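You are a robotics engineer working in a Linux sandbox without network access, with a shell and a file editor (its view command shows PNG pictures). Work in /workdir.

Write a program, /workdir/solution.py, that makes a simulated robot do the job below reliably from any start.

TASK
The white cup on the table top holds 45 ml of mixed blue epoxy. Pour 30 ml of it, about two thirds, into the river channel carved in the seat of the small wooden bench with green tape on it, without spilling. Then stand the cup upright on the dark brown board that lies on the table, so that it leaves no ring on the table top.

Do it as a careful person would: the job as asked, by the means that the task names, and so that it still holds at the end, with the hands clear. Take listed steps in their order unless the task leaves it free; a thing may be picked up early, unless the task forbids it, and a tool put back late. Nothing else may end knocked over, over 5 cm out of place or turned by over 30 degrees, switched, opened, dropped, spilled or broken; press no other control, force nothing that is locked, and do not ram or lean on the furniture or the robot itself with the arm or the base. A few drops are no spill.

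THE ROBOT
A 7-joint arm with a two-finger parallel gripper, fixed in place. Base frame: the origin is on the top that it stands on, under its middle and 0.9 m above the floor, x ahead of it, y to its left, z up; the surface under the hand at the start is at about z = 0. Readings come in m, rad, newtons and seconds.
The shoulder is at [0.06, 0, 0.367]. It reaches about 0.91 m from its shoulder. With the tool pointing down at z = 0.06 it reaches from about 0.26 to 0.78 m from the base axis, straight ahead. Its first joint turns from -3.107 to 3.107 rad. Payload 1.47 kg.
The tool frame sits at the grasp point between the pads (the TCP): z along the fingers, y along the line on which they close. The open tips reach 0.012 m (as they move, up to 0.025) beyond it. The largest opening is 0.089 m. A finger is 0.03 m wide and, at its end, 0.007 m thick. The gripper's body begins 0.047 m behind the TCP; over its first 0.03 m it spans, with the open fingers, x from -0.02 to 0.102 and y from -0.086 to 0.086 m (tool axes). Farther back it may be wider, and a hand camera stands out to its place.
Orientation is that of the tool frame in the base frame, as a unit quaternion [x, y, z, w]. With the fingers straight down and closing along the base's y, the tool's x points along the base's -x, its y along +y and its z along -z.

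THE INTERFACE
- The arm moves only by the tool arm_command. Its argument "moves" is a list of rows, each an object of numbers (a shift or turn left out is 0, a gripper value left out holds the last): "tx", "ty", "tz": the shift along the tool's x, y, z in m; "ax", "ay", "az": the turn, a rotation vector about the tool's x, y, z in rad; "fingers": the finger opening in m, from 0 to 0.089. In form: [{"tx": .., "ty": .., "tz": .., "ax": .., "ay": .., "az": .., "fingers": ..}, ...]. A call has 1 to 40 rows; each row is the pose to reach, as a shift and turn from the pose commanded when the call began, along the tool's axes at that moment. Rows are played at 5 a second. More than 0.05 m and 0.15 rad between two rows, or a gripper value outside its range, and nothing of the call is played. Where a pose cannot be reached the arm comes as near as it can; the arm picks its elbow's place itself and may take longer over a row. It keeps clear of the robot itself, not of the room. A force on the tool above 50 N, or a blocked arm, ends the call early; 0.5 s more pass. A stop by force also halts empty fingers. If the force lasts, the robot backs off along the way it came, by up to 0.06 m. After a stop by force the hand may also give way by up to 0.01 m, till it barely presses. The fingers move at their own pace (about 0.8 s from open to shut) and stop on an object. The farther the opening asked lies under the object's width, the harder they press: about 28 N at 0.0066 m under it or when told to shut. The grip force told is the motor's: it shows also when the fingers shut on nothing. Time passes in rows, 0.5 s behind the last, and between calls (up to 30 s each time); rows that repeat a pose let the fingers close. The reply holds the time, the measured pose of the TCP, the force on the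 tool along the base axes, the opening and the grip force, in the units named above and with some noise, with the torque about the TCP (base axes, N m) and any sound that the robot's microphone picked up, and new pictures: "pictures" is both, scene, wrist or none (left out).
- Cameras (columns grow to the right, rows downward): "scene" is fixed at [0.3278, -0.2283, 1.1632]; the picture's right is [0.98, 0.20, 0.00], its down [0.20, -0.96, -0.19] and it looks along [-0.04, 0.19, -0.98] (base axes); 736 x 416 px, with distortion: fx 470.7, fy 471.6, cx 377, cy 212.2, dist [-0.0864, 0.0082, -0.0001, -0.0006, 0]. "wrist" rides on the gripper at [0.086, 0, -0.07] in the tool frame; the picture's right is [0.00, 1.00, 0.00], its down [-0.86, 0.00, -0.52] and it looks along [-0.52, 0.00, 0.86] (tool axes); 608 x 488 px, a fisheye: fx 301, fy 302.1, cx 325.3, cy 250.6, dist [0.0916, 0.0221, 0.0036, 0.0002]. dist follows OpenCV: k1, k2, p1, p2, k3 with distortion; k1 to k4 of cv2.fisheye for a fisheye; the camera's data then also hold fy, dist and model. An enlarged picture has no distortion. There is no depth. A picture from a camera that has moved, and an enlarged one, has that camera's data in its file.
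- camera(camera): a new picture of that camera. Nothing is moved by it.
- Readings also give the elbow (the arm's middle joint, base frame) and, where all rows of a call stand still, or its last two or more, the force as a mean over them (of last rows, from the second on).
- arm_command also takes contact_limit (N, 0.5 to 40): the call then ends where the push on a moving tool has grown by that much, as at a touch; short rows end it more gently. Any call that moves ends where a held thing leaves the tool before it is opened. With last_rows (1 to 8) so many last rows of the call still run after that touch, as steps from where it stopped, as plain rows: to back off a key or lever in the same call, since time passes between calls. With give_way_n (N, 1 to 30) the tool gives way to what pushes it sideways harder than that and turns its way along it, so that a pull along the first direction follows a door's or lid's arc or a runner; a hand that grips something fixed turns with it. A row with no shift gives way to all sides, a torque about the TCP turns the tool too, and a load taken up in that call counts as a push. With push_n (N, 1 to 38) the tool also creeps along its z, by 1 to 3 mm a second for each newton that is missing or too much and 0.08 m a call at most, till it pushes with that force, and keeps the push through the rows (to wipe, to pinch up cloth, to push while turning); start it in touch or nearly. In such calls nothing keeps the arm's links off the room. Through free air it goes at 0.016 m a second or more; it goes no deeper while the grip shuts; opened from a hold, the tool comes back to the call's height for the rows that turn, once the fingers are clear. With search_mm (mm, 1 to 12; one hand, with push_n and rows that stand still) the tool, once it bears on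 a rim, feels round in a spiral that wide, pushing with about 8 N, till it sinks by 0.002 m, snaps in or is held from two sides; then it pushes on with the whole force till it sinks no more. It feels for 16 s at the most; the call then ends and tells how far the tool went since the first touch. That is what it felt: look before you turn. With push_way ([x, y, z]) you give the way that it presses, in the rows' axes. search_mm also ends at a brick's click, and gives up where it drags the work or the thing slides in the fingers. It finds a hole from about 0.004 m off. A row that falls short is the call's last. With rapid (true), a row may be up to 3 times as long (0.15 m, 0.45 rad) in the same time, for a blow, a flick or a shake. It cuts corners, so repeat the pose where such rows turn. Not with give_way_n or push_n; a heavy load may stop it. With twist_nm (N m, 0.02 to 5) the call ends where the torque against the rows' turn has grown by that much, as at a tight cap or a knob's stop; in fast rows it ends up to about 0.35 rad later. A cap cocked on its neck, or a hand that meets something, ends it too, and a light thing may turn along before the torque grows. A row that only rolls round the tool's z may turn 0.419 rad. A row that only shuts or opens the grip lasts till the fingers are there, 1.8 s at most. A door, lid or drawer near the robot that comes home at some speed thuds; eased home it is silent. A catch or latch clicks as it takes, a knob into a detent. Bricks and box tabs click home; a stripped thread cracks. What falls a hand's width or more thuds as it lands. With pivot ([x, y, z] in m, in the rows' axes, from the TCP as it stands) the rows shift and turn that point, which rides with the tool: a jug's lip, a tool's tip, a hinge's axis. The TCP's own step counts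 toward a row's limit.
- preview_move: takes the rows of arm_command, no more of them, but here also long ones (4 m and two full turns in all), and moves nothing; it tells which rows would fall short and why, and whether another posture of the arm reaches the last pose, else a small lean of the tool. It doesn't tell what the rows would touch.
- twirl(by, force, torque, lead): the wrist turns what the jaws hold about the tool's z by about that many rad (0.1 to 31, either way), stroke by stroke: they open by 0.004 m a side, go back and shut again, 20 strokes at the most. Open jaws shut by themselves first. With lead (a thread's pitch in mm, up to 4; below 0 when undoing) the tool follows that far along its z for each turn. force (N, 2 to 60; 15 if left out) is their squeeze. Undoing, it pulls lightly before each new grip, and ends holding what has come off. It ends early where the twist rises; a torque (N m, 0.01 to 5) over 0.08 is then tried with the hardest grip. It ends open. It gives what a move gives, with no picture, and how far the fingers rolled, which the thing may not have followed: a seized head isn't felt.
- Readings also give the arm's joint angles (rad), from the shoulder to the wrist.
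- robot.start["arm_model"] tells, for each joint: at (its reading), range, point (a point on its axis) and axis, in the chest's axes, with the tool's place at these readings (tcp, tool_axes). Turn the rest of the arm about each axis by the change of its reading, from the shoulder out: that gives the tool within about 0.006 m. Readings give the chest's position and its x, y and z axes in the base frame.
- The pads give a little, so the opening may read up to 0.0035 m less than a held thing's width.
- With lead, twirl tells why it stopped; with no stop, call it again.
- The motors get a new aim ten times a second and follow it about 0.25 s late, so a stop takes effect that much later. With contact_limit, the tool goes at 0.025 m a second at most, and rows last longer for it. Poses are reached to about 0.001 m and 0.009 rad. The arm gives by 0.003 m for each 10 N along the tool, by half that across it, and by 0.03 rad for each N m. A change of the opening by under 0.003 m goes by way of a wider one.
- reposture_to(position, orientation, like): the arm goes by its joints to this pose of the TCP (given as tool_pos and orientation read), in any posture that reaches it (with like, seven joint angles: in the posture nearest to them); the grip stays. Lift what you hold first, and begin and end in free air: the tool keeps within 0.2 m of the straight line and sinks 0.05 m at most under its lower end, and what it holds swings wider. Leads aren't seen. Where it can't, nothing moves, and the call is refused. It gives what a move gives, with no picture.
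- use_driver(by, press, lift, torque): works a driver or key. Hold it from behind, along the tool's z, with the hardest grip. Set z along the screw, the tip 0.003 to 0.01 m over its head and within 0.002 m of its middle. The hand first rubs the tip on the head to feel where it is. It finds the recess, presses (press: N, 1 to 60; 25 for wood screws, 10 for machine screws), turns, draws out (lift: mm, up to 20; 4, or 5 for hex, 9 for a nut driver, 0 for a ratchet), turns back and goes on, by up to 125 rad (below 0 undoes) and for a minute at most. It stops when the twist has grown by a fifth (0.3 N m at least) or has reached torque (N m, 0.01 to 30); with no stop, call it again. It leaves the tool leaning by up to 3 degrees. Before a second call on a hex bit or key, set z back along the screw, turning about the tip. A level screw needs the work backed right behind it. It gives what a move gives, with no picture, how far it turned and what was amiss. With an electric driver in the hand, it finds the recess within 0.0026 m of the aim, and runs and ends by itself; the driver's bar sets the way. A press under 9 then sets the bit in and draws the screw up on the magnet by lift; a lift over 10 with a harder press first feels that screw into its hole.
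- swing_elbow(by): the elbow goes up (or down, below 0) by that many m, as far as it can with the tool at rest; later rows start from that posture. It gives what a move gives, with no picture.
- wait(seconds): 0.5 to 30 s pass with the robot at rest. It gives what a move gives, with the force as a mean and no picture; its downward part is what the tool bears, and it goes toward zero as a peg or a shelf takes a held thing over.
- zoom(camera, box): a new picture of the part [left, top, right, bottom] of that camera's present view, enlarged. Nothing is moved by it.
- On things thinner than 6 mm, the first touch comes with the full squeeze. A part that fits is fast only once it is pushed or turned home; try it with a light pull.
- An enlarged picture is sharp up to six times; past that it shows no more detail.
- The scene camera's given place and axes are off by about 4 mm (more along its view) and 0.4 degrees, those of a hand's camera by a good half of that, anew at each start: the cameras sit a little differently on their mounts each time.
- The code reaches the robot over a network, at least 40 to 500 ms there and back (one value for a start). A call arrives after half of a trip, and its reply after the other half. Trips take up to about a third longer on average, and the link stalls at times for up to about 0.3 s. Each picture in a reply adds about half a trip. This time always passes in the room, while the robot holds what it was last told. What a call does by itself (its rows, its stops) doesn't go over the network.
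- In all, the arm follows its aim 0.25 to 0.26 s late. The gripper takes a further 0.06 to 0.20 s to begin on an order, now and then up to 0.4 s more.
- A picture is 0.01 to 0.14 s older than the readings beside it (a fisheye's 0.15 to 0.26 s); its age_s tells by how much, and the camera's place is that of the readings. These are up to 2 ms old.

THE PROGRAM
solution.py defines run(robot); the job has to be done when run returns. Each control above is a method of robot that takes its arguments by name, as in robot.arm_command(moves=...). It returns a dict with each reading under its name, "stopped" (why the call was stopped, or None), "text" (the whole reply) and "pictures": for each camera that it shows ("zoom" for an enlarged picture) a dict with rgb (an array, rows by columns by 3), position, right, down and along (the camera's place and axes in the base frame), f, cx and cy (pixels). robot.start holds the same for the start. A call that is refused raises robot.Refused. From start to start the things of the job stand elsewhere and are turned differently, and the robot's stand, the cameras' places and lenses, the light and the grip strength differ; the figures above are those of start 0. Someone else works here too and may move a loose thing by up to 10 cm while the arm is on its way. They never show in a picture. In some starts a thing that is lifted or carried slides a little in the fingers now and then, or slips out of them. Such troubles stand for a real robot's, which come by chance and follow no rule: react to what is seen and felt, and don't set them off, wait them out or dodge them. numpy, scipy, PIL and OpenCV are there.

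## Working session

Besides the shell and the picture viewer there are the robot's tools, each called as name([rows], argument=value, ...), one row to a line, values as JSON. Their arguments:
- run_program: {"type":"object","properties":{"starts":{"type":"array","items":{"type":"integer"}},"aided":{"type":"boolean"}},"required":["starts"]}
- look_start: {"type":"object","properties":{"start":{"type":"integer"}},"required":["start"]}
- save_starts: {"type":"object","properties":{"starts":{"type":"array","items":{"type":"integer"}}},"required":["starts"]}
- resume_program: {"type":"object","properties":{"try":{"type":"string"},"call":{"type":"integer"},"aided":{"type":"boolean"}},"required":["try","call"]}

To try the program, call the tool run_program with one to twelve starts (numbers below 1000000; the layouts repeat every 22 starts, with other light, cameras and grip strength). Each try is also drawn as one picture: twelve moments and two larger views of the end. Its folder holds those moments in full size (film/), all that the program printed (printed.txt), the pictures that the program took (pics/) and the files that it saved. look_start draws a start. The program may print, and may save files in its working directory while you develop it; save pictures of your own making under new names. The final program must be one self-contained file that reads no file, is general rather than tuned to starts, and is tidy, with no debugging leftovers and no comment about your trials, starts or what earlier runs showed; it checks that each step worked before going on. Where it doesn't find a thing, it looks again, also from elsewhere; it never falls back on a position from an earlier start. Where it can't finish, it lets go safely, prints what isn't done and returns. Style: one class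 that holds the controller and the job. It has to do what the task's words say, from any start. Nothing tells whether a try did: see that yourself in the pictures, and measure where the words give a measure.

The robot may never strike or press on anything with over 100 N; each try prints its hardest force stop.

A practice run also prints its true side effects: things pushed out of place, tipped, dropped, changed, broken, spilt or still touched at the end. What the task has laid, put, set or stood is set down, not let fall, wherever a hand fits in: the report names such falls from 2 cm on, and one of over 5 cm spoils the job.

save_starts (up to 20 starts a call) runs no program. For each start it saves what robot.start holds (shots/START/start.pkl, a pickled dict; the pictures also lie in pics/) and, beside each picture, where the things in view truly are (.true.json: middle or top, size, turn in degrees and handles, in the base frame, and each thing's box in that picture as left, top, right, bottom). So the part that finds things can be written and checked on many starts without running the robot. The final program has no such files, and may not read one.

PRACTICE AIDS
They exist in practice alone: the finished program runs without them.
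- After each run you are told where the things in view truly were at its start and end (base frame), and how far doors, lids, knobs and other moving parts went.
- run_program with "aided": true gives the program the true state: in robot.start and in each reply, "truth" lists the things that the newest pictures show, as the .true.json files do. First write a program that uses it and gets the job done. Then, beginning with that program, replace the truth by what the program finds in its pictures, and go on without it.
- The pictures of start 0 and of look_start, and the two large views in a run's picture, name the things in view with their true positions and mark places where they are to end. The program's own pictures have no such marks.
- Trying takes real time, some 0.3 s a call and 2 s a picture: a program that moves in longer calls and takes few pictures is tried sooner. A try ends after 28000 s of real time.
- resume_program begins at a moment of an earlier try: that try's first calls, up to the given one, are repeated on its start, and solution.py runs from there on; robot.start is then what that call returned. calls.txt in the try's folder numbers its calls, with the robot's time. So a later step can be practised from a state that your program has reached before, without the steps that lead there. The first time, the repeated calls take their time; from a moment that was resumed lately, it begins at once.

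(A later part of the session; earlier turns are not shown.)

View /workdir/out/m0.png

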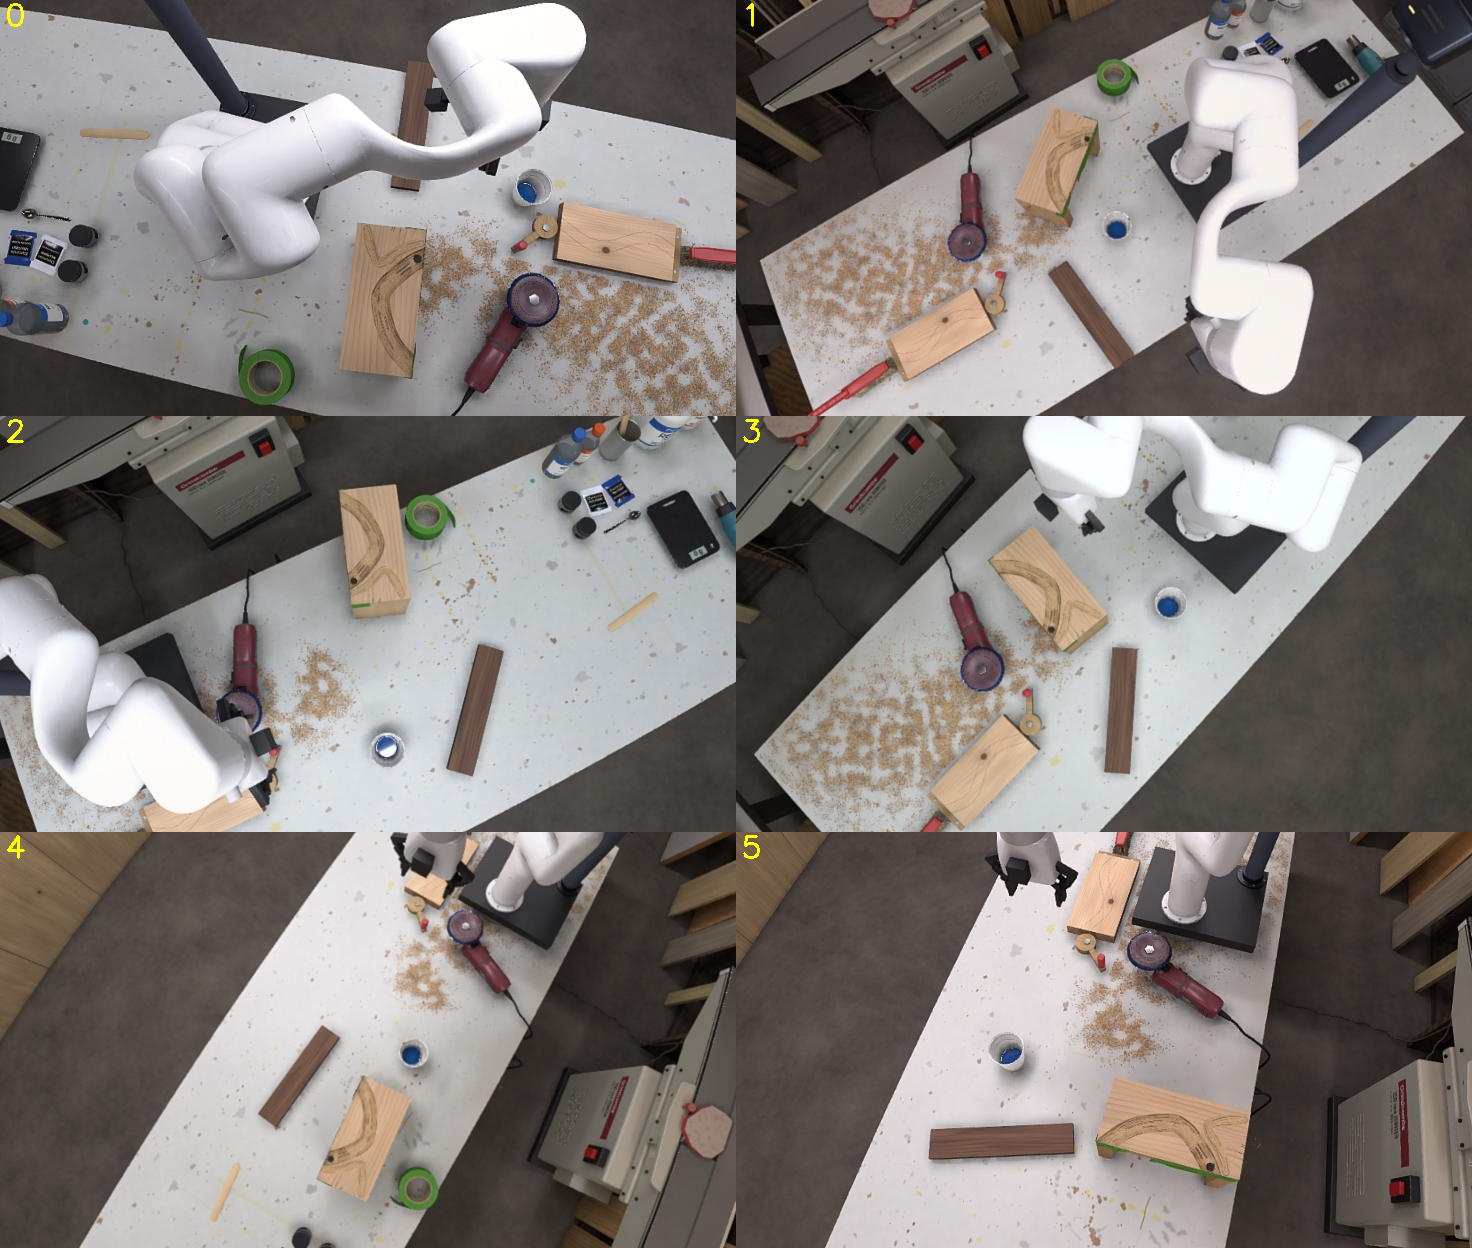

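View /workdir/out/m1.png

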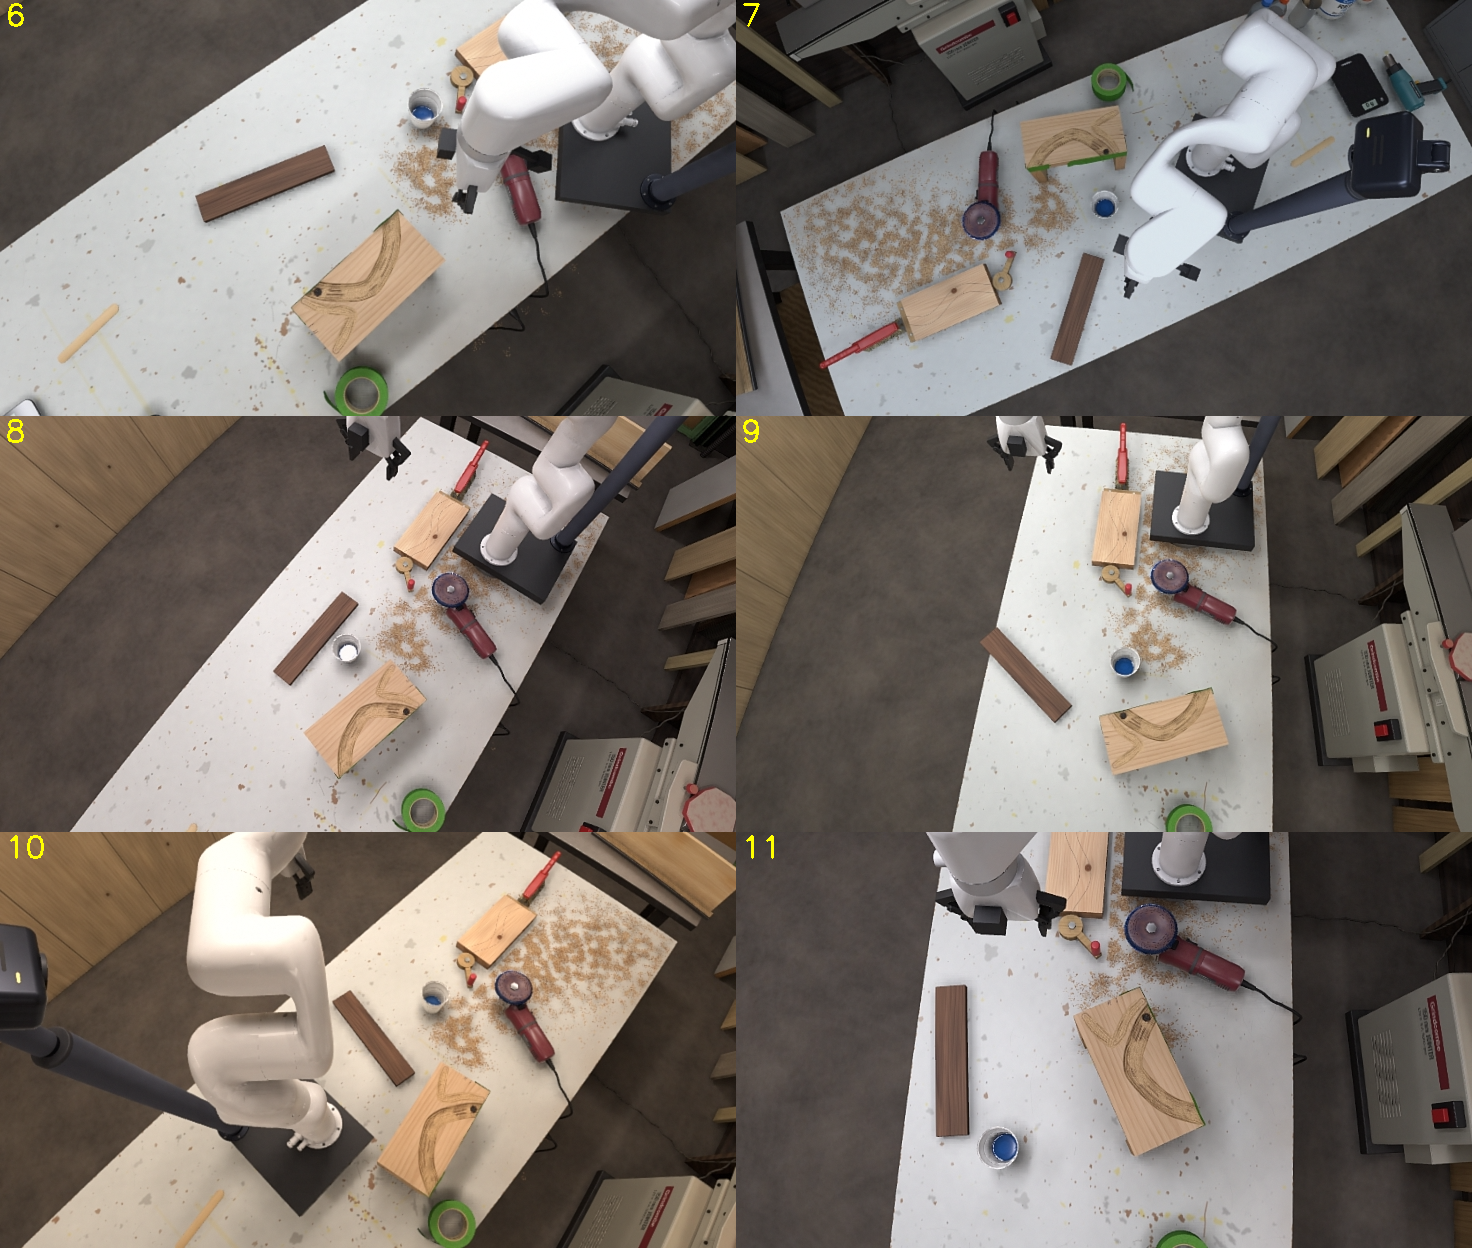

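View /workdir/out/m2.png

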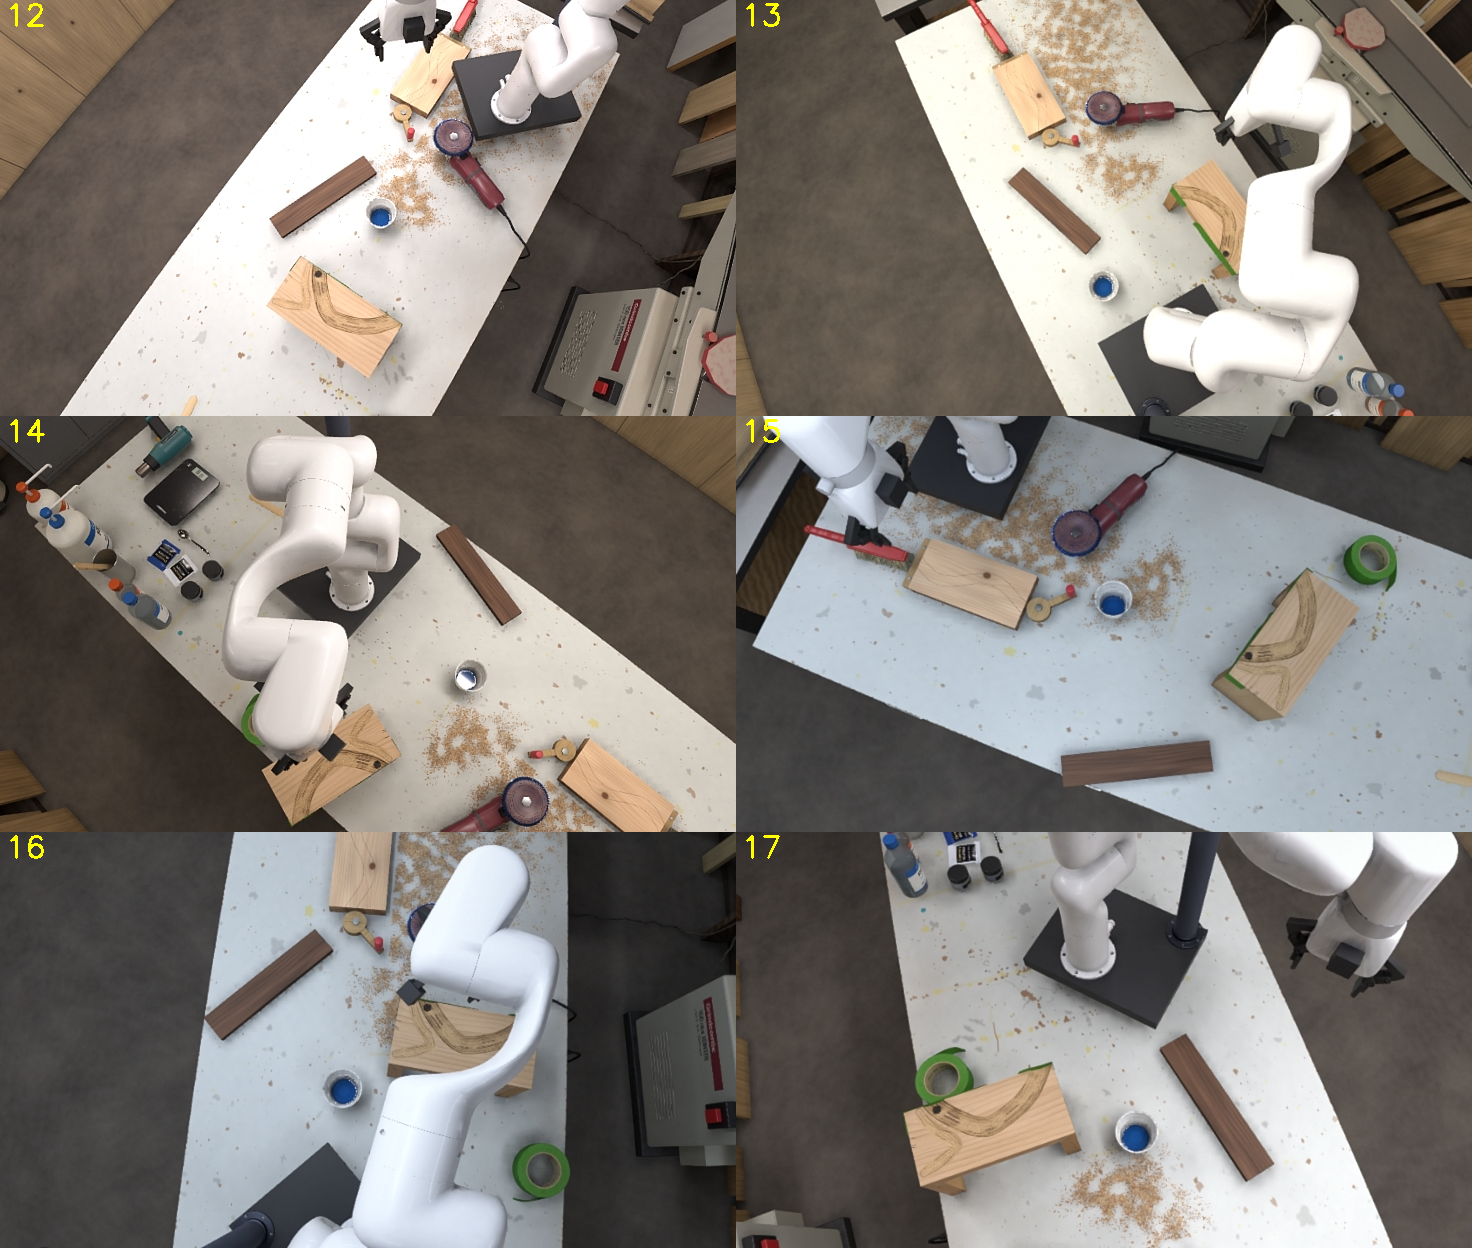

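View /workdir/out/m3.png

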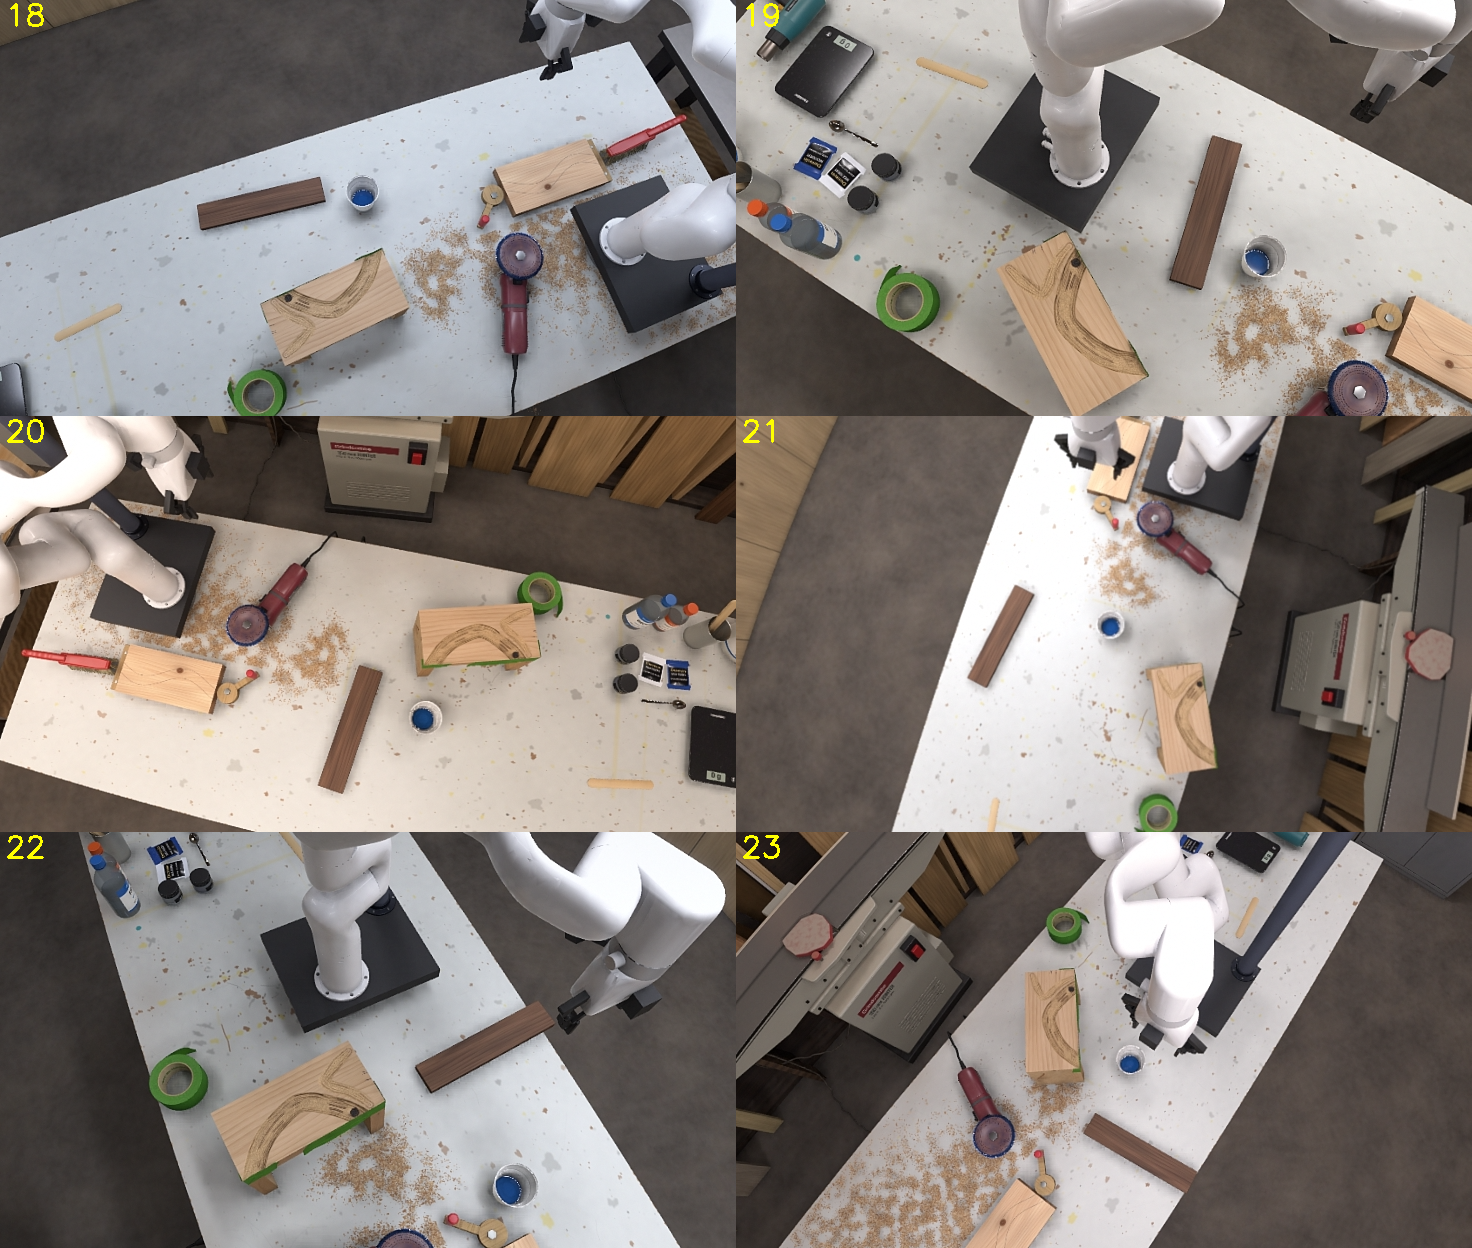

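```bash
cd /workdir; cat > dev/base.py <<'E'
import numpy as np, cv2, pickle, time
from scipy.spatial.transform import Rotation as Rot, Slerp

class B:
    def __init__(s, robot):
        s.r=robot; s.last=robot.start
        s.p=np.array(robot.start['tool_pos']); s.R=Rot.from_quat(robot.start['orientation']).as_matrix()
        s.n=0
    def sync(s):
        s.p=np.array(s.last['tool_pos']); s.R=Rot.from_quat(s.last['orientation']).as_matrix()
    def go(s,p,R,step=0.04,ang=0.12,fingers=None,hold=1,**kw):
        p=np.array(p,float)
        while True:
            d=s.R.T@(p-s.p); w=Rot.from_matrix(s.R.T@R).as_rotvec()
            n=max(1,int(np.ceil(max(np.linalg.norm(d)/step,np.linalg.norm(w)/ang))))
            m=min(n,38)
            rows=[]
            for i in list(range(1,m+1))+[m]*(hold if m==n else 0):
                a=d*i/n;b=w*i/n
                row=dict(tx=a[0],ty=a[1],tz=a[2],ax=b[0],ay=b[1],az=b[2])
                if fingers is not None: row['fingers']=fingers
                rows.append({k:float(v) for k,v in row.items()})
            s.last=s.r.arm_command(moves=rows,**kw)
            s.p=s.p+s.R@d*m/n; s.R=s.R@Rot.from_rotvec(w*m/n).as_matrix()
            if s.last['stopped']:
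                print('stopped',s.last['stopped']); s.sync(); return s.last
            if m==n: return s.last
    def save(s,name,r):
        pickle.dump(r,open(name+'.pkl','wb'))
def Rtool(az,pitch):
    z=np.array([np.cos(az)*np.cos(pitch),np.sin(az)*np.cos(pitch),-np.sin(pitch)])
    y=np.array([np.sin(az),-np.cos(az),0.])
    return np.column_stack([np.cross(y,z),y,z])
E
cat dev/base.py > solution.py; cat >> solution.py <<'E'
def run(robot):
    b=B(robot)
    T={t['name']:t for t in robot.start['truth']} if isinstance(robot.start['truth'],list) else robot.start['truth']
    print(robot.start['truth'])
    r=robot.zoom(camera='scene',box=[320,215,450,385]); b.save('z_bench',r); print(r['text'])
    r=robot.zoom(camera='scene',box=[500,155,565,220]); b.save('z_cup',r)
    r=robot.wait(seconds=2); print(r['text'])
    r=robot.wait(seconds=10); print(r['text'])
    r=robot.wait(seconds=10); print(r['text'])
    R0=b.R.copy()
    c=np.array([0.636,0.121,0.0])
    r=b.go(c+[-0.03,0,0.2],R0,pictures='both'); b.save('cup1',r); print(r['text'])
    r=b.go([0.35,-0.1,0.45],R0)
    r=b.go([0.33,-0.207,0.33],R0,pictures='wrist'); b.save('bench1',r); print(r['text'])
    r=b.go([0.36,-0.207,0.27],R0,pictures='wrist'); b.save('bench2',r)
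    r=b.go([0.36,-0.14,0.27],R0,pictures='wrist'); b.save('bench3',r)
    r=b.go([0.36,-0.28,0.27],R0,pictures='wrist'); b.save('bench4',r)
    r=b.go([0.42,-0.207,0.33],R0,pictures='wrist'); b.save('bench5',r)
E
```

```text
(no output)
```

run_program(starts=[0], aided=true)

```text
start 0: the program ran to its end; ended at 37 s after 12 calls; force stops 0; side effects: none; picture: runs/003_start0/film.png
truly, at the start (base frame, m): mixing cup middle [0.636, 0.121, 0.047], turned 14.0 degrees; model bench middle [0.336, -0.207, 0.1], turned 95.0 degrees; walnut offcut middle [0.325, 0.252, 0.01], turned 3.0 degrees; long tape strip middle [0.385, -0.142, 0.178], turned 95.0 degrees
truly, at the end (base frame, m): mixing cup middle [0.636, 0.121, 0.047], turned 14.0 degrees; model bench middle [0.336, -0.207, 0.1], turned 95.0 degrees; walnut offcut middle [0.325, 0.252, 0.01], turned 3.0 degrees; long tape strip middle [0.385, -0.142, 0.178], turned 95.0 degrees; short tape strip middle [0.412, -0.315, 0.183], turned 95.0 degrees; rasp disc middle [0.667, -0.143, 0.101], turned to 0.0 degrees (shut 0.0, open 360.0); angle grinder middle [0.622, -0.255, 0.043], turned -112.0 degrees; grinder switch middle [0.665, -0.242, 0.037], slid to 0.0 (shut 0.0, open 0.012)
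truly, parts that move: cam clamp lever turns from 0 (shut) to 90 (open) degrees: 0 at the start, 0 to 0 on the way, 0 at the end; rasp disc turns from 0 (shut) to 360 (open) degrees: 0 at the start, 0 to 0 on the way, 0 at the end; grinder switch slides from 0 (shut) to 12 (open) mm: 0 at the start, 0 to 0 on the way, 0 at the end; tape tail turns from -8 (shut) to 120 (open) degrees: 0 at the start, 0 to 0 on the way, 0 at the end
: [0.296, 0.144, 0.2], 'yaw': 95.0, 'tilt': 0, 'foot_top_z': [0.0, 0.2]}, {'name': 'walnut offcut', 'centre': [0.325, 0.252, 0.01], 'size': [0.073, 0.354, 0.019], 'yaw': 3.0, 'tilt': 0, 'foot_top_z': [0.0, 0.019]}, {'name': 'long tape strip', 'centre': [0.385, -0.142, 0.178], 'size': [0.181, 0.054, 0.037], 'yaw': 95.0, 'tilt': 90, 'foot_top_z': [0.151, 0.205]}]
2.42 times; it has an f, cx and cy of its own
time_s: 2.9
tool_pos: [0.4442, 0.0596, 0.4833]
orientation: [0.001, 1.0, 0.0, 0.0]
ft_force: [0.0, 0.3, -0.2]
mean force: [0.1, 0.06, -0.07]
torque: [-0.01, 0.01, 0.01]
finger_gap: 0.0888
grip_force: 0.0
joint angles: [1.485, -0.618, -0.915, 1.857, -0.48, 1.679, -2.527]
elbow: [0.0884, -0.1457, 0.6252]
chest position: [0.0, -0.0002, 0.367]
chest axes: [[1.0, 0.0, 0.0], [0.0, 1.0, 0.0], [0.0, 0.0, 1.0]]
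time_s: 13.5
tool_pos: [0.4442, 0.0596, 0.4833]
orientation: [0.001, 1.0, 0.0, 0.0]
ft_force: [0.4, -0.3, -0.3]
mean force: [0.02, -0.1, 0.06]
torque: [0.01, 0.0, 0.0]
finger_gap: 0.0888
grip_force: 0.1
joint angles: [1.485, -0.618, -0.915, 1.857, -0.48, 1.679, -2.527]
elbow: [0.0884, -0.1457, 0.6252]
chest position: [0.0, -0.0002, 0.367]
chest axes: [[1.0, 0.0, 0.0], [0.0, 1.0, 0.0], [0.0, 0.0, 1.0]]
time_s: 24.1
tool_pos: [0.4443, 0.0596, 0.4833]
orientation: [0.001, 1.0, 0.0, 0.0]
ft_force: [0.6, -0.3, 0.7]
mean force: [0.07, -0.04, 0.01]
torque: [-0.01, 0.01, 0.0]
finger_gap: 0.0888
grip_force: 0.1
joint angles: [1.485, -0.618, -0.915, 1.857, -0.48, 1.679, -2.527]
elbow: [0.0884, -0.1457, 0.6252]
chest position: [0.0, -0.0002, 0.367]
chest axes: [[1.0, 0.0, 0.0], [0.0, 1.0, 0.0], [0.0, 0.0, 1.0]]
time_s: 26.7
tool_pos: [0.6051, 0.1202, 0.1997]
orientation: [0.001, 1.0, 0.0, 0.0]
ft_force: [-0.2, -1.1, 0.1]
torque: [0.0, 0.01, -0.01]
finger_gap: 0.0888
grip_force: 0.1
joint angles: [2.475, -0.77, -2.054, 1.794, -0.775, 1.077, -2.433]
elbow: [0.2617, -0.1006, 0.5607]
joints allow a turn about the tool's z of: [5.76, -0.698]
chest position: [0.0, -0.0002, 0.367]
chest axes: [[1.0, 0.0, 0.0], [0.0, 1.0, 0.0], [0.0, 0.0, 1.0]]
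time_s: 31.6
tool_pos: [0.33, -0.2067, 0.3299]
orientation: [0.001, 1.0, 0.001, 0.0]
ft_force: [-0.3, 0.0, 0.3]
torque: [-0.02, 0.0, -0.01]
finger_gap: 0.0888
grip_force: 0.0
joint angles: [0.789, -1.159, -1.007, 2.374, -0.887, 1.623, -2.979]
elbow: [-0.0912, -0.2143, 0.5106]
joints allow a turn about the tool's z of: [6.283, -0.349]
chest position: [0.0, -0.0002, 0.367]
chest axes: [[1.0, 0.0, 0.0], [0.0, 1.0, 0.0], [0.0, 0.0, 1.0]]
```

```bash
cd /workdir; ls -R runs/003_start0 | head -60; cat runs/003_start0/calls.txt; head -c 1500 runs/003_start0/printed.txt; cd runs/003_start0/pics; python3 -c "
import cv2,glob,numpy as np
fs=sorted(glob.glob('*.png')); print([(f,cv2.imread(f).shape) for f in fs])
"
```

```text
runs/003_start0:
bench1.pkl
bench2.pkl
bench3.pkl
bench4.pkl
bench5.pkl
calls.txt
cup1.pkl
film
film.png
pics
printed.txt
solution.py
z_bench.pkl
z_cup.pkl

runs/003_start0/film:
00_0s.png
01_0s.png
02_14s.png
03_14s.png
04_24s.png
05_24s.png
06_27s.png
07_27s.png
08_33s.png
09_33s.png
10_37s.png
11_37s.png

runs/003_start0/pics:
000_scene.json
000_scene.png
000_wrist.json
000_wrist.png
001_zoom.json
001_zoom.png
002_zoom.json
002_zoom.png
008_scene.json
008_scene.png
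008_wrist.json
008_wrist.png
010_wrist.json
010_wrist.png
011_wrist.json
011_wrist.png
013_wrist.json
013_wrist.png
014_wrist.json
014_wrist.png
015_wrist.json
015_wrist.png
1 0.1 s zoom
2 0.3 s zoom
3 2.9 s wait
4 13.5 s wait
5 24.1 s wait
6 26.7 s arm_command
7 29.8 s arm_command
8 31.6 s arm_command
9 32.8 s arm_command
10 34.1 s arm_command
11 35.7 s arm_command
12 37.2 s arm_command
[{'name': 'mixing cup', 'centre': [0.636, 0.121, 0.047], 'size': [0.088, 0.086, 0.095], 'yaw': 14.0, 'tilt': 0, 'foot_top_z': [0.0, 0.095]}, {'name': 'model bench', 'centre': [0.336, -0.207, 0.1], 'size': [0.296, 0.144, 0.2], 'yaw': 95.0, 'tilt': 0, 'foot_top_z': [0.0, 0.2]}, {'name': 'walnut offcut', 'centre': [0.325, 0.252, 0.01], 'size': [0.073, 0.354, 0.019], 'yaw': 3.0, 'tilt': 0, 'foot_top_z': [0.0, 0.019]}, {'name': 'long tape strip', 'centre': [0.385, -0.142, 0.178], 'size': [0.181, 0.054, 0.037], 'yaw': 95.0, 'tilt': 90, 'foot_top_z': [0.151, 0.205]}]
2.42 times; it has an f, cx and cy of its own
time_s: 2.9
tool_pos: [0.4442, 0.0596, 0.4833]
orientation: [0.001, 1.0, 0.0, 0.0]
ft_force: [0.0, 0.3, -0.2]
mean force: [0.1, 0.06, -0.07]
torque: [-0.01, 0.01, 0.01]
finger_gap: 0.0888
grip_force: 0.0
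joint angles: [1.485, -0.618, -0.915, 1.857, -0.48, 1.679, -2.527]
elbow: [0.0884, -0.1457, 0.6252]
chest position: [0.0, -0.0002, 0.367]
chest axes: [[1.0, 0.0, 0.0], [0.0, 1.0, 0.0], [0.0, 0.0, 1.0]]
time_s: 13.5
tool_pos: [0.4442, 0.0596, 0.4833]
orientation: [0.001, 1.0, 0.0, 0.0]
ft_force: [0.4, -0.3, -0.3]
mean force: [0.02, -0.1, 0.06]
torque: [0.01, 0.0, 0.0]
finger_gap: 0.0888
grip_force: 0.1
joint angles: [1.485, -0.618, -0.915, 1.857, -0.48, 1.679, -2.527]
elbow: [0.0884, -0.1457, 0.6252]
chest position: [0.0, -0.0002, 0.367]
chest axes: [[1.0, 0.0, 0.0], [0.0, 1.0, 0.0], [0.0, 0.0, 1.0]]
time_s: 24.1
tool_pos: [0.4443, 0.0596, 0.4833]
orientation: [0.001, 1.0, 0.[('000_scene.png', (416, 736, 3)), ('000_wrist.png', (488, 608, 3)), ('001_zoom.png', (416, 736, 3)), ('002_zoom.png', (416, 736, 3)), ('008_scene.png', (416, 736, 3)), ('008_wrist.png', (488, 608, 3)), ('010_wrist.png', (488, 608, 3)), ('011_wrist.png', (488, 608, 3)), ('013_wrist.png', (488, 608, 3)), ('014_wrist.png', (488, 608, 3)), ('015_wrist.png', (488, 608, 3))]
```

```bash
cd /workdir; cat > dev/tile.py <<'E'
import sys,cv2,numpy as np
def tile(ims,cols,scale=1.0):
    h=max(i.shape[0] for i in ims); w=max(i.shape[1] for i in ims)
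    ims=[cv2.copyMakeBorder(i,0,h-i.shape[0],0,w-i.shape[1],0) for i in ims]
    while len(ims)%cols: ims.append(np.zeros_like(ims[0]))
    o=np.vstack([np.hstack(ims[i:i+cols]) for i in range(0,len(ims),cols)])
    return cv2.resize(o,None,fx=scale,fy=scale,interpolation=cv2.INTER_AREA) if scale!=1 else o
if __name__=='__main__':
    out,cols,scale=sys.argv[1],int(sys.argv[2]),float(sys.argv[3])
    cv2.imwrite(out,tile([cv2.imread(f) for f in sys.argv[4:]],cols,scale))
E
P=runs/003_start0/pics; python3 dev/tile.py out/a.png 2 1 $P/001_zoom.png $P/002_zoom.png $P/008_wrist.png $P/010_wrist.png $P/011_wrist.png $P/015_wrist.png; cat $P/002_zoom.json
```

```text
{"position": [0.3278, -0.2283, 1.1632], "right": [0.9797, 0.2005, 0.0], "down": [0.1967, -0.961, -0.1946], "along": [-0.039, 0.1907, -0.9809], "f": 2972.3, "cx": -626.1, "cy": 366.2, "age_s": 0.052}
```

View /workdir/out/a.png

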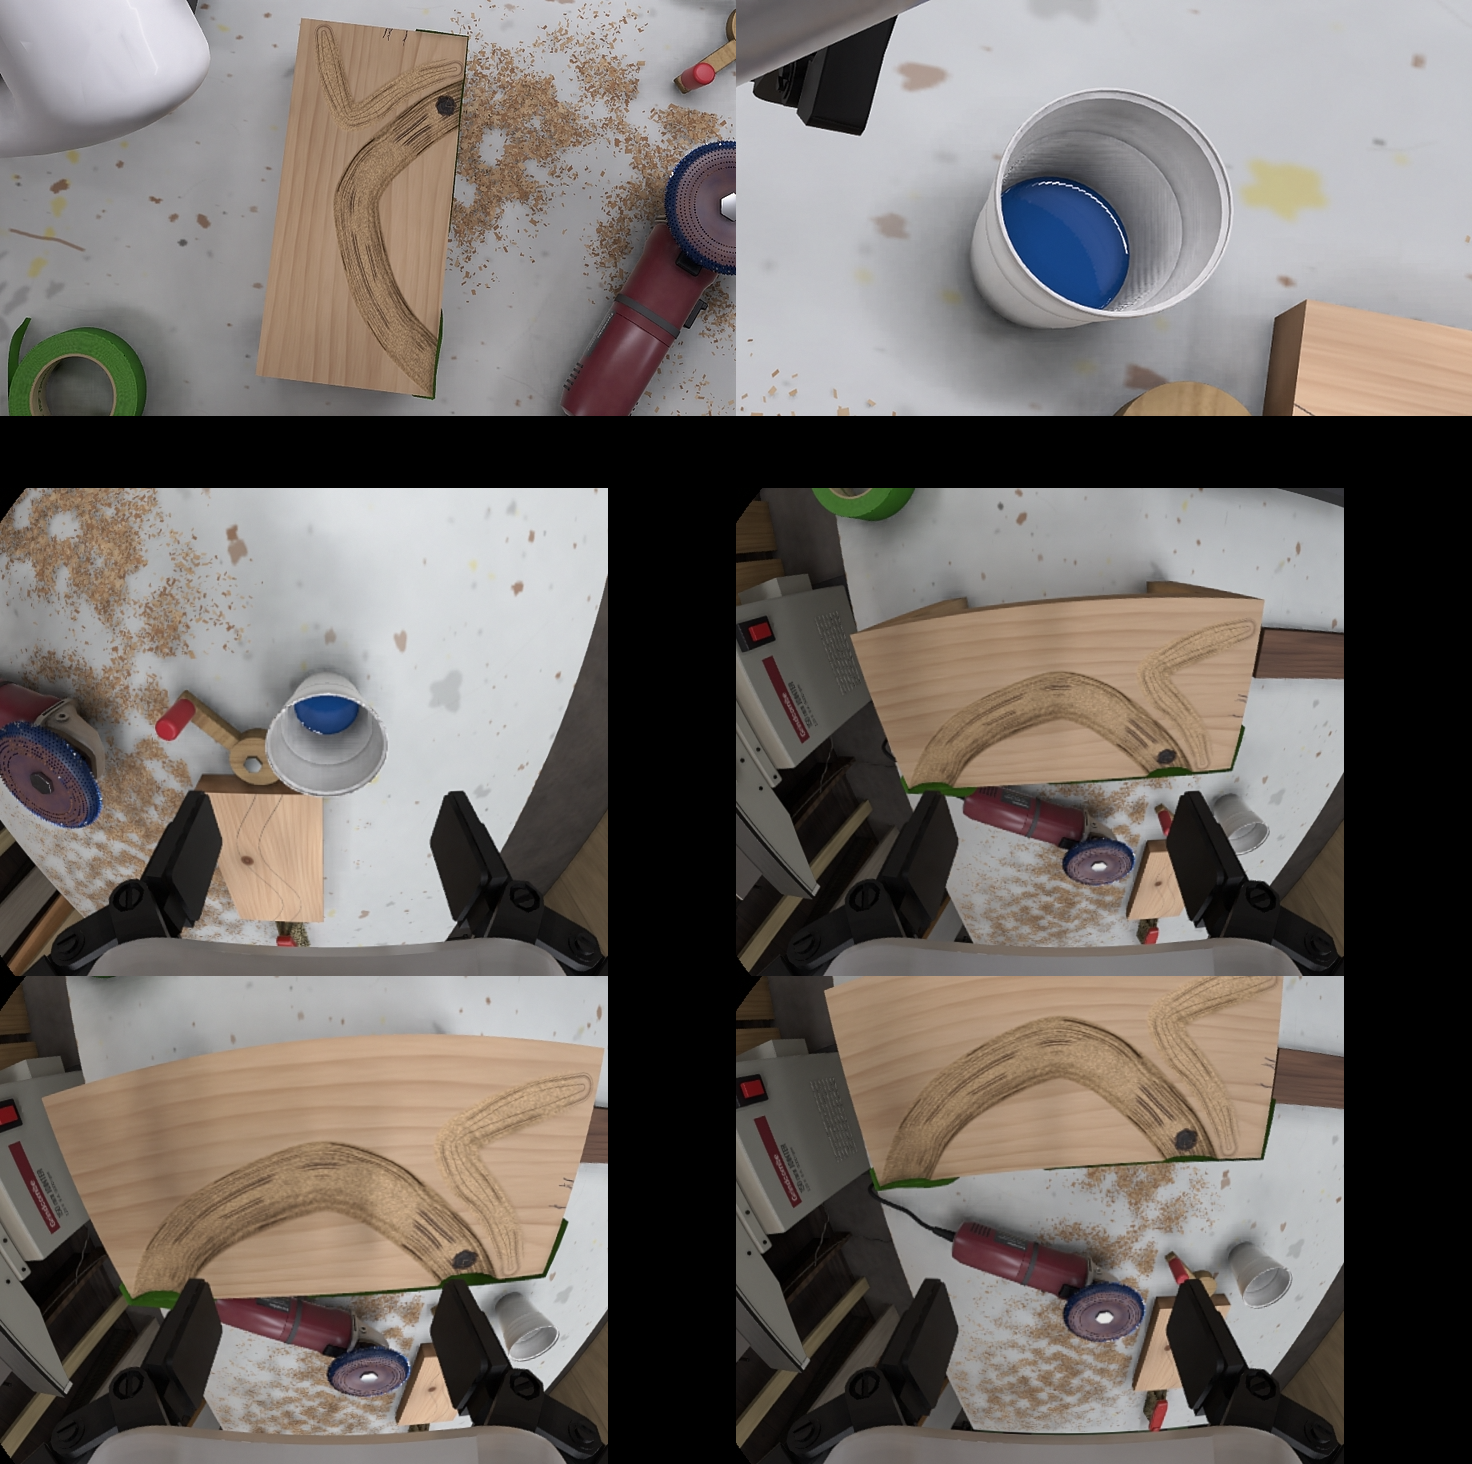

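View /workdir/runs/003_start0/film.png

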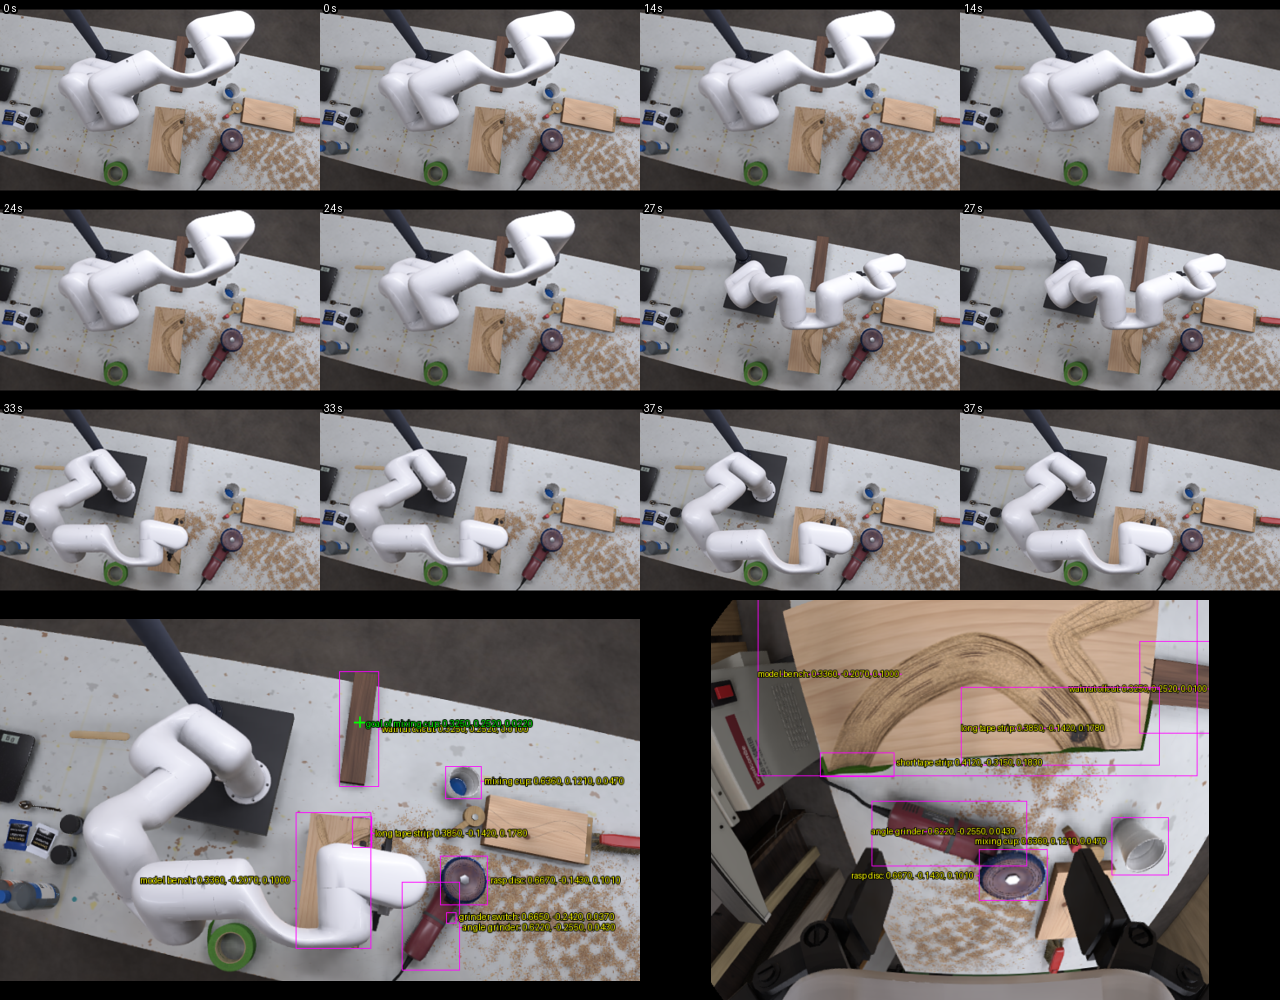

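```bash
cd /workdir; cat > dev/kin.py <<'E'
import numpy as np
from scipy.spatial.transform import Rotation as Rot
def skew(a): return np.array([[0,-a[2],a[1]],[a[2],0,-a[0]],[-a[1],a[0],0.]])
class Arm:
    def __init__(s,start):
        m=start['arm_model']; C=np.array(start['chest axes']).T; c=np.array(start['chest position'])
        s.at=np.array(m['at']); s.lim=np.array(m['range'])
        s.pt=np.array(m['point'])+c; s.ax=np.array(m['axis']); s.ax/=np.linalg.norm(s.ax,axis=1)[:,None]
        s.tcp=np.array(m['tcp'])+c; s.R=Rot.from_matrix(np.array(m['tool_axes']).T).as_matrix()
        Rs,ts,p,R,_=s.fk(np.zeros((1,7)),True)
        s.pt=np.array([Rs[i][0]@s.pt[i]+ts[i][0] for i in range(7)]); s.ax=np.array([Rs[i][0]@s.ax[i] for i in range(7)])
        s.tcp=p[0]; s.R=R[0]; s.at=np.zeros(7)
    def fk(s,q,full=False):
        n=len(q); R=np.tile(np.eye(3),(n,1,1)); t=np.zeros((n,3)); Rs=[];ts=[];A=[];P=[]
        for i in range(7):
            A.append(R@s.ax[i]); P.append(R@s.pt[i]+t)
            K=skew(s.ax[i]); a=(q[:,i]-s.at[i])[:,None,None]
            R=R@(np.eye(3)+np.sin(a)*K+(1-np.cos(a))*(K@K)); t=P[-1]-R@s.pt[i]
            Rs.append(R); ts.append(t)
        p=R@s.tcp+t; A=np.stack(A,1); P=np.stack(P,1)
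        J=np.concatenate([np.cross(A,p[:,None]-P),A],2).transpose(0,2,1)
        return Rs,ts,p,R@s.R,J
    def step(s,q,p,R,lam=1e-4,W=None):
        _,_,pp,RR,J=s.fk(q)
        e=np.concatenate([p-pp,Rot.from_matrix(R@RR.transpose(0,2,1)).as_rotvec()],1)
        Jt=J.transpose(0,2,1)
        if W is not None: Jt=Jt*W[None,:,None]
        return q+(Jt@np.linalg.solve(J@Jt+lam*np.eye(6),e[...,None]))[...,0],e
E
cat > dev/t1.py <<'E'
import pickle,sys; sys.path.insert(0,'dev')
from kin import *
np.set_printoptions(precision=4,suppress=True,linewidth=150)
for st in (0,5):
    d=pickle.load(open(f'shots/{st}/start.pkl','rb')); a=Arm(d)
    print(a.pt,a.ax,a.tcp,a.R,a.lim)
d=pickle.load(open(f'shots/0/start.pkl','rb')); a=Arm(d)
q=np.array([d['joint angles']]); p0=np.array(d['tool_pos']); R=Rot.from_quat(d['orientation']).as_matrix()
r=pickle.load(open('runs/003_start0/cup1.pkl','rb')); print(r.keys())
p1=np.array(r['tool_pos'])
for t in np.linspace(0,1,100): q,e=a.step(q,(p0+(p1-p0)*t)[None],R[None])
print(q,r['joint angles'])
for n in ['cup1','bench1','bench2','bench3','bench4','bench5']:
    r=pickle.load(open(f'runs/003_start0/{n}.pkl','rb'))
    print(a.fk(np.array([r['joint angles']]))[2]-r['tool_pos'],r['joint angles'],r['elbow'])
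E
python3 dev/t1.py
```

```text
[[ 0.06   -0.0002  0.367 ]
 [ 0.06   -0.0002  0.367 ]
 [ 0.06   -0.0002  0.66  ]
 [ 0.1125 -0.0002  0.66  ]
 [ 0.035  -0.0002  1.0025]
 [ 0.035  -0.0002  1.0025]
 [-0.0409 -0.0002  1.0995]] [[ 0.      0.      1.    ]
 [ 0.0001  1.      0.    ]
 [-0.0001  0.      1.    ]
 [ 0.0001  1.     -0.    ]
 [-0.     -0.      1.    ]
 [ 0.0001  1.     -0.    ]
 [ 0.      0.0001  1.    ]] [-0.0408 -0.0003  1.2493] [[-1.     -0.0002  0.    ]
 [ 0.0002 -1.      0.0001]
 [ 0.      0.0001  1.    ]] [[-3.0543  3.0543]
 [-2.0246  2.0595]
 [-3.0543  3.0543]
 [-0.0524  3.1591]
 [-3.0543  3.0543]
 [-1.6581  3.1067]
 [-3.0543  3.0543]]
[[ 0.0601  0.      0.3669]
 [ 0.0601  0.      0.3669]
 [ 0.06    0.      0.6599]
 [ 0.1126 -0.      0.66  ]
 [ 0.0351 -0.      1.0024]
 [ 0.0351 -0.      1.0024]
 [-0.0409 -0.0001  1.0995]] [[ 0.      0.      1.    ]
 [-0.0001  1.     -0.    ]
 [-0.0001 -0.      1.    ]
 [-0.0002  1.     -0.    ]
 [-0.0001  0.      1.    ]
 [-0.0001  1.      0.    ]
 [ 0.     -0.      1.    ]] [-0.0409 -0.0002  1.2493] [[-1.      0.0001  0.    ]
 [-0.0001 -1.     -0.    ]
 [ 0.     -0.      1.    ]] [[-3.0543  3.0543]
 [-2.0246  2.0595]
 [-3.0543  3.0543]
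 [-0.0524  3.1591]
 [-3.0543  3.0543]
 [-1.6581  3.1067]
 [-3.0543  3.0543]]
dict_keys(['stopped', 'text', 'time_s', 'tool_pos', 'orientation', 'ft_force', 'torque', 'finger_gap', 'grip_force', 'joint angles', 'elbow', "joints allow a turn about the tool's z of", 'chest position', 'chest axes', 'truth', 'pictures'])
[[ 2.4758 -0.7686 -2.0569  1.7936 -0.7737  1.0751 -2.4336]] [2.475, -0.77, -2.054, 1.794, -0.775, 1.077, -2.433]
[[-0.0005  0.0007  0.0001]] [2.475, -0.77, -2.054, 1.794, -0.775, 1.077, -2.433] [0.2617, -0.1006, 0.5607]
[[-0.0001  0.     -0.    ]] [0.789, -1.159, -1.007, 2.374, -0.887, 1.623, -2.979] [-0.0912, -0.2143, 0.5106]
[[-0.      0.0002 -0.0004]] [0.885, -1.14, -1.196, 2.412, -1.012, 1.482, -2.929] [-0.0653, -0.2281, 0.5076]
[[ 0.     -0.0002  0.0001]] [0.92, -1.124, -1.115, 2.522, -0.955, 1.449, -2.773] [-0.0585, -0.2297, 0.5134]
[[ 0.0002 -0.0003 -0.0001]] [0.918, -1.208, -1.274, 2.251, -1.105, 1.559, -3.061] [-0.0652, -0.2457, 0.4864]
[[-0.0002 -0.0008  0.0002]] [1.14, -1.061, -1.187, 2.14, -0.944, 1.583, -2.896] [0.0002, -0.2421, 0.5279]
```

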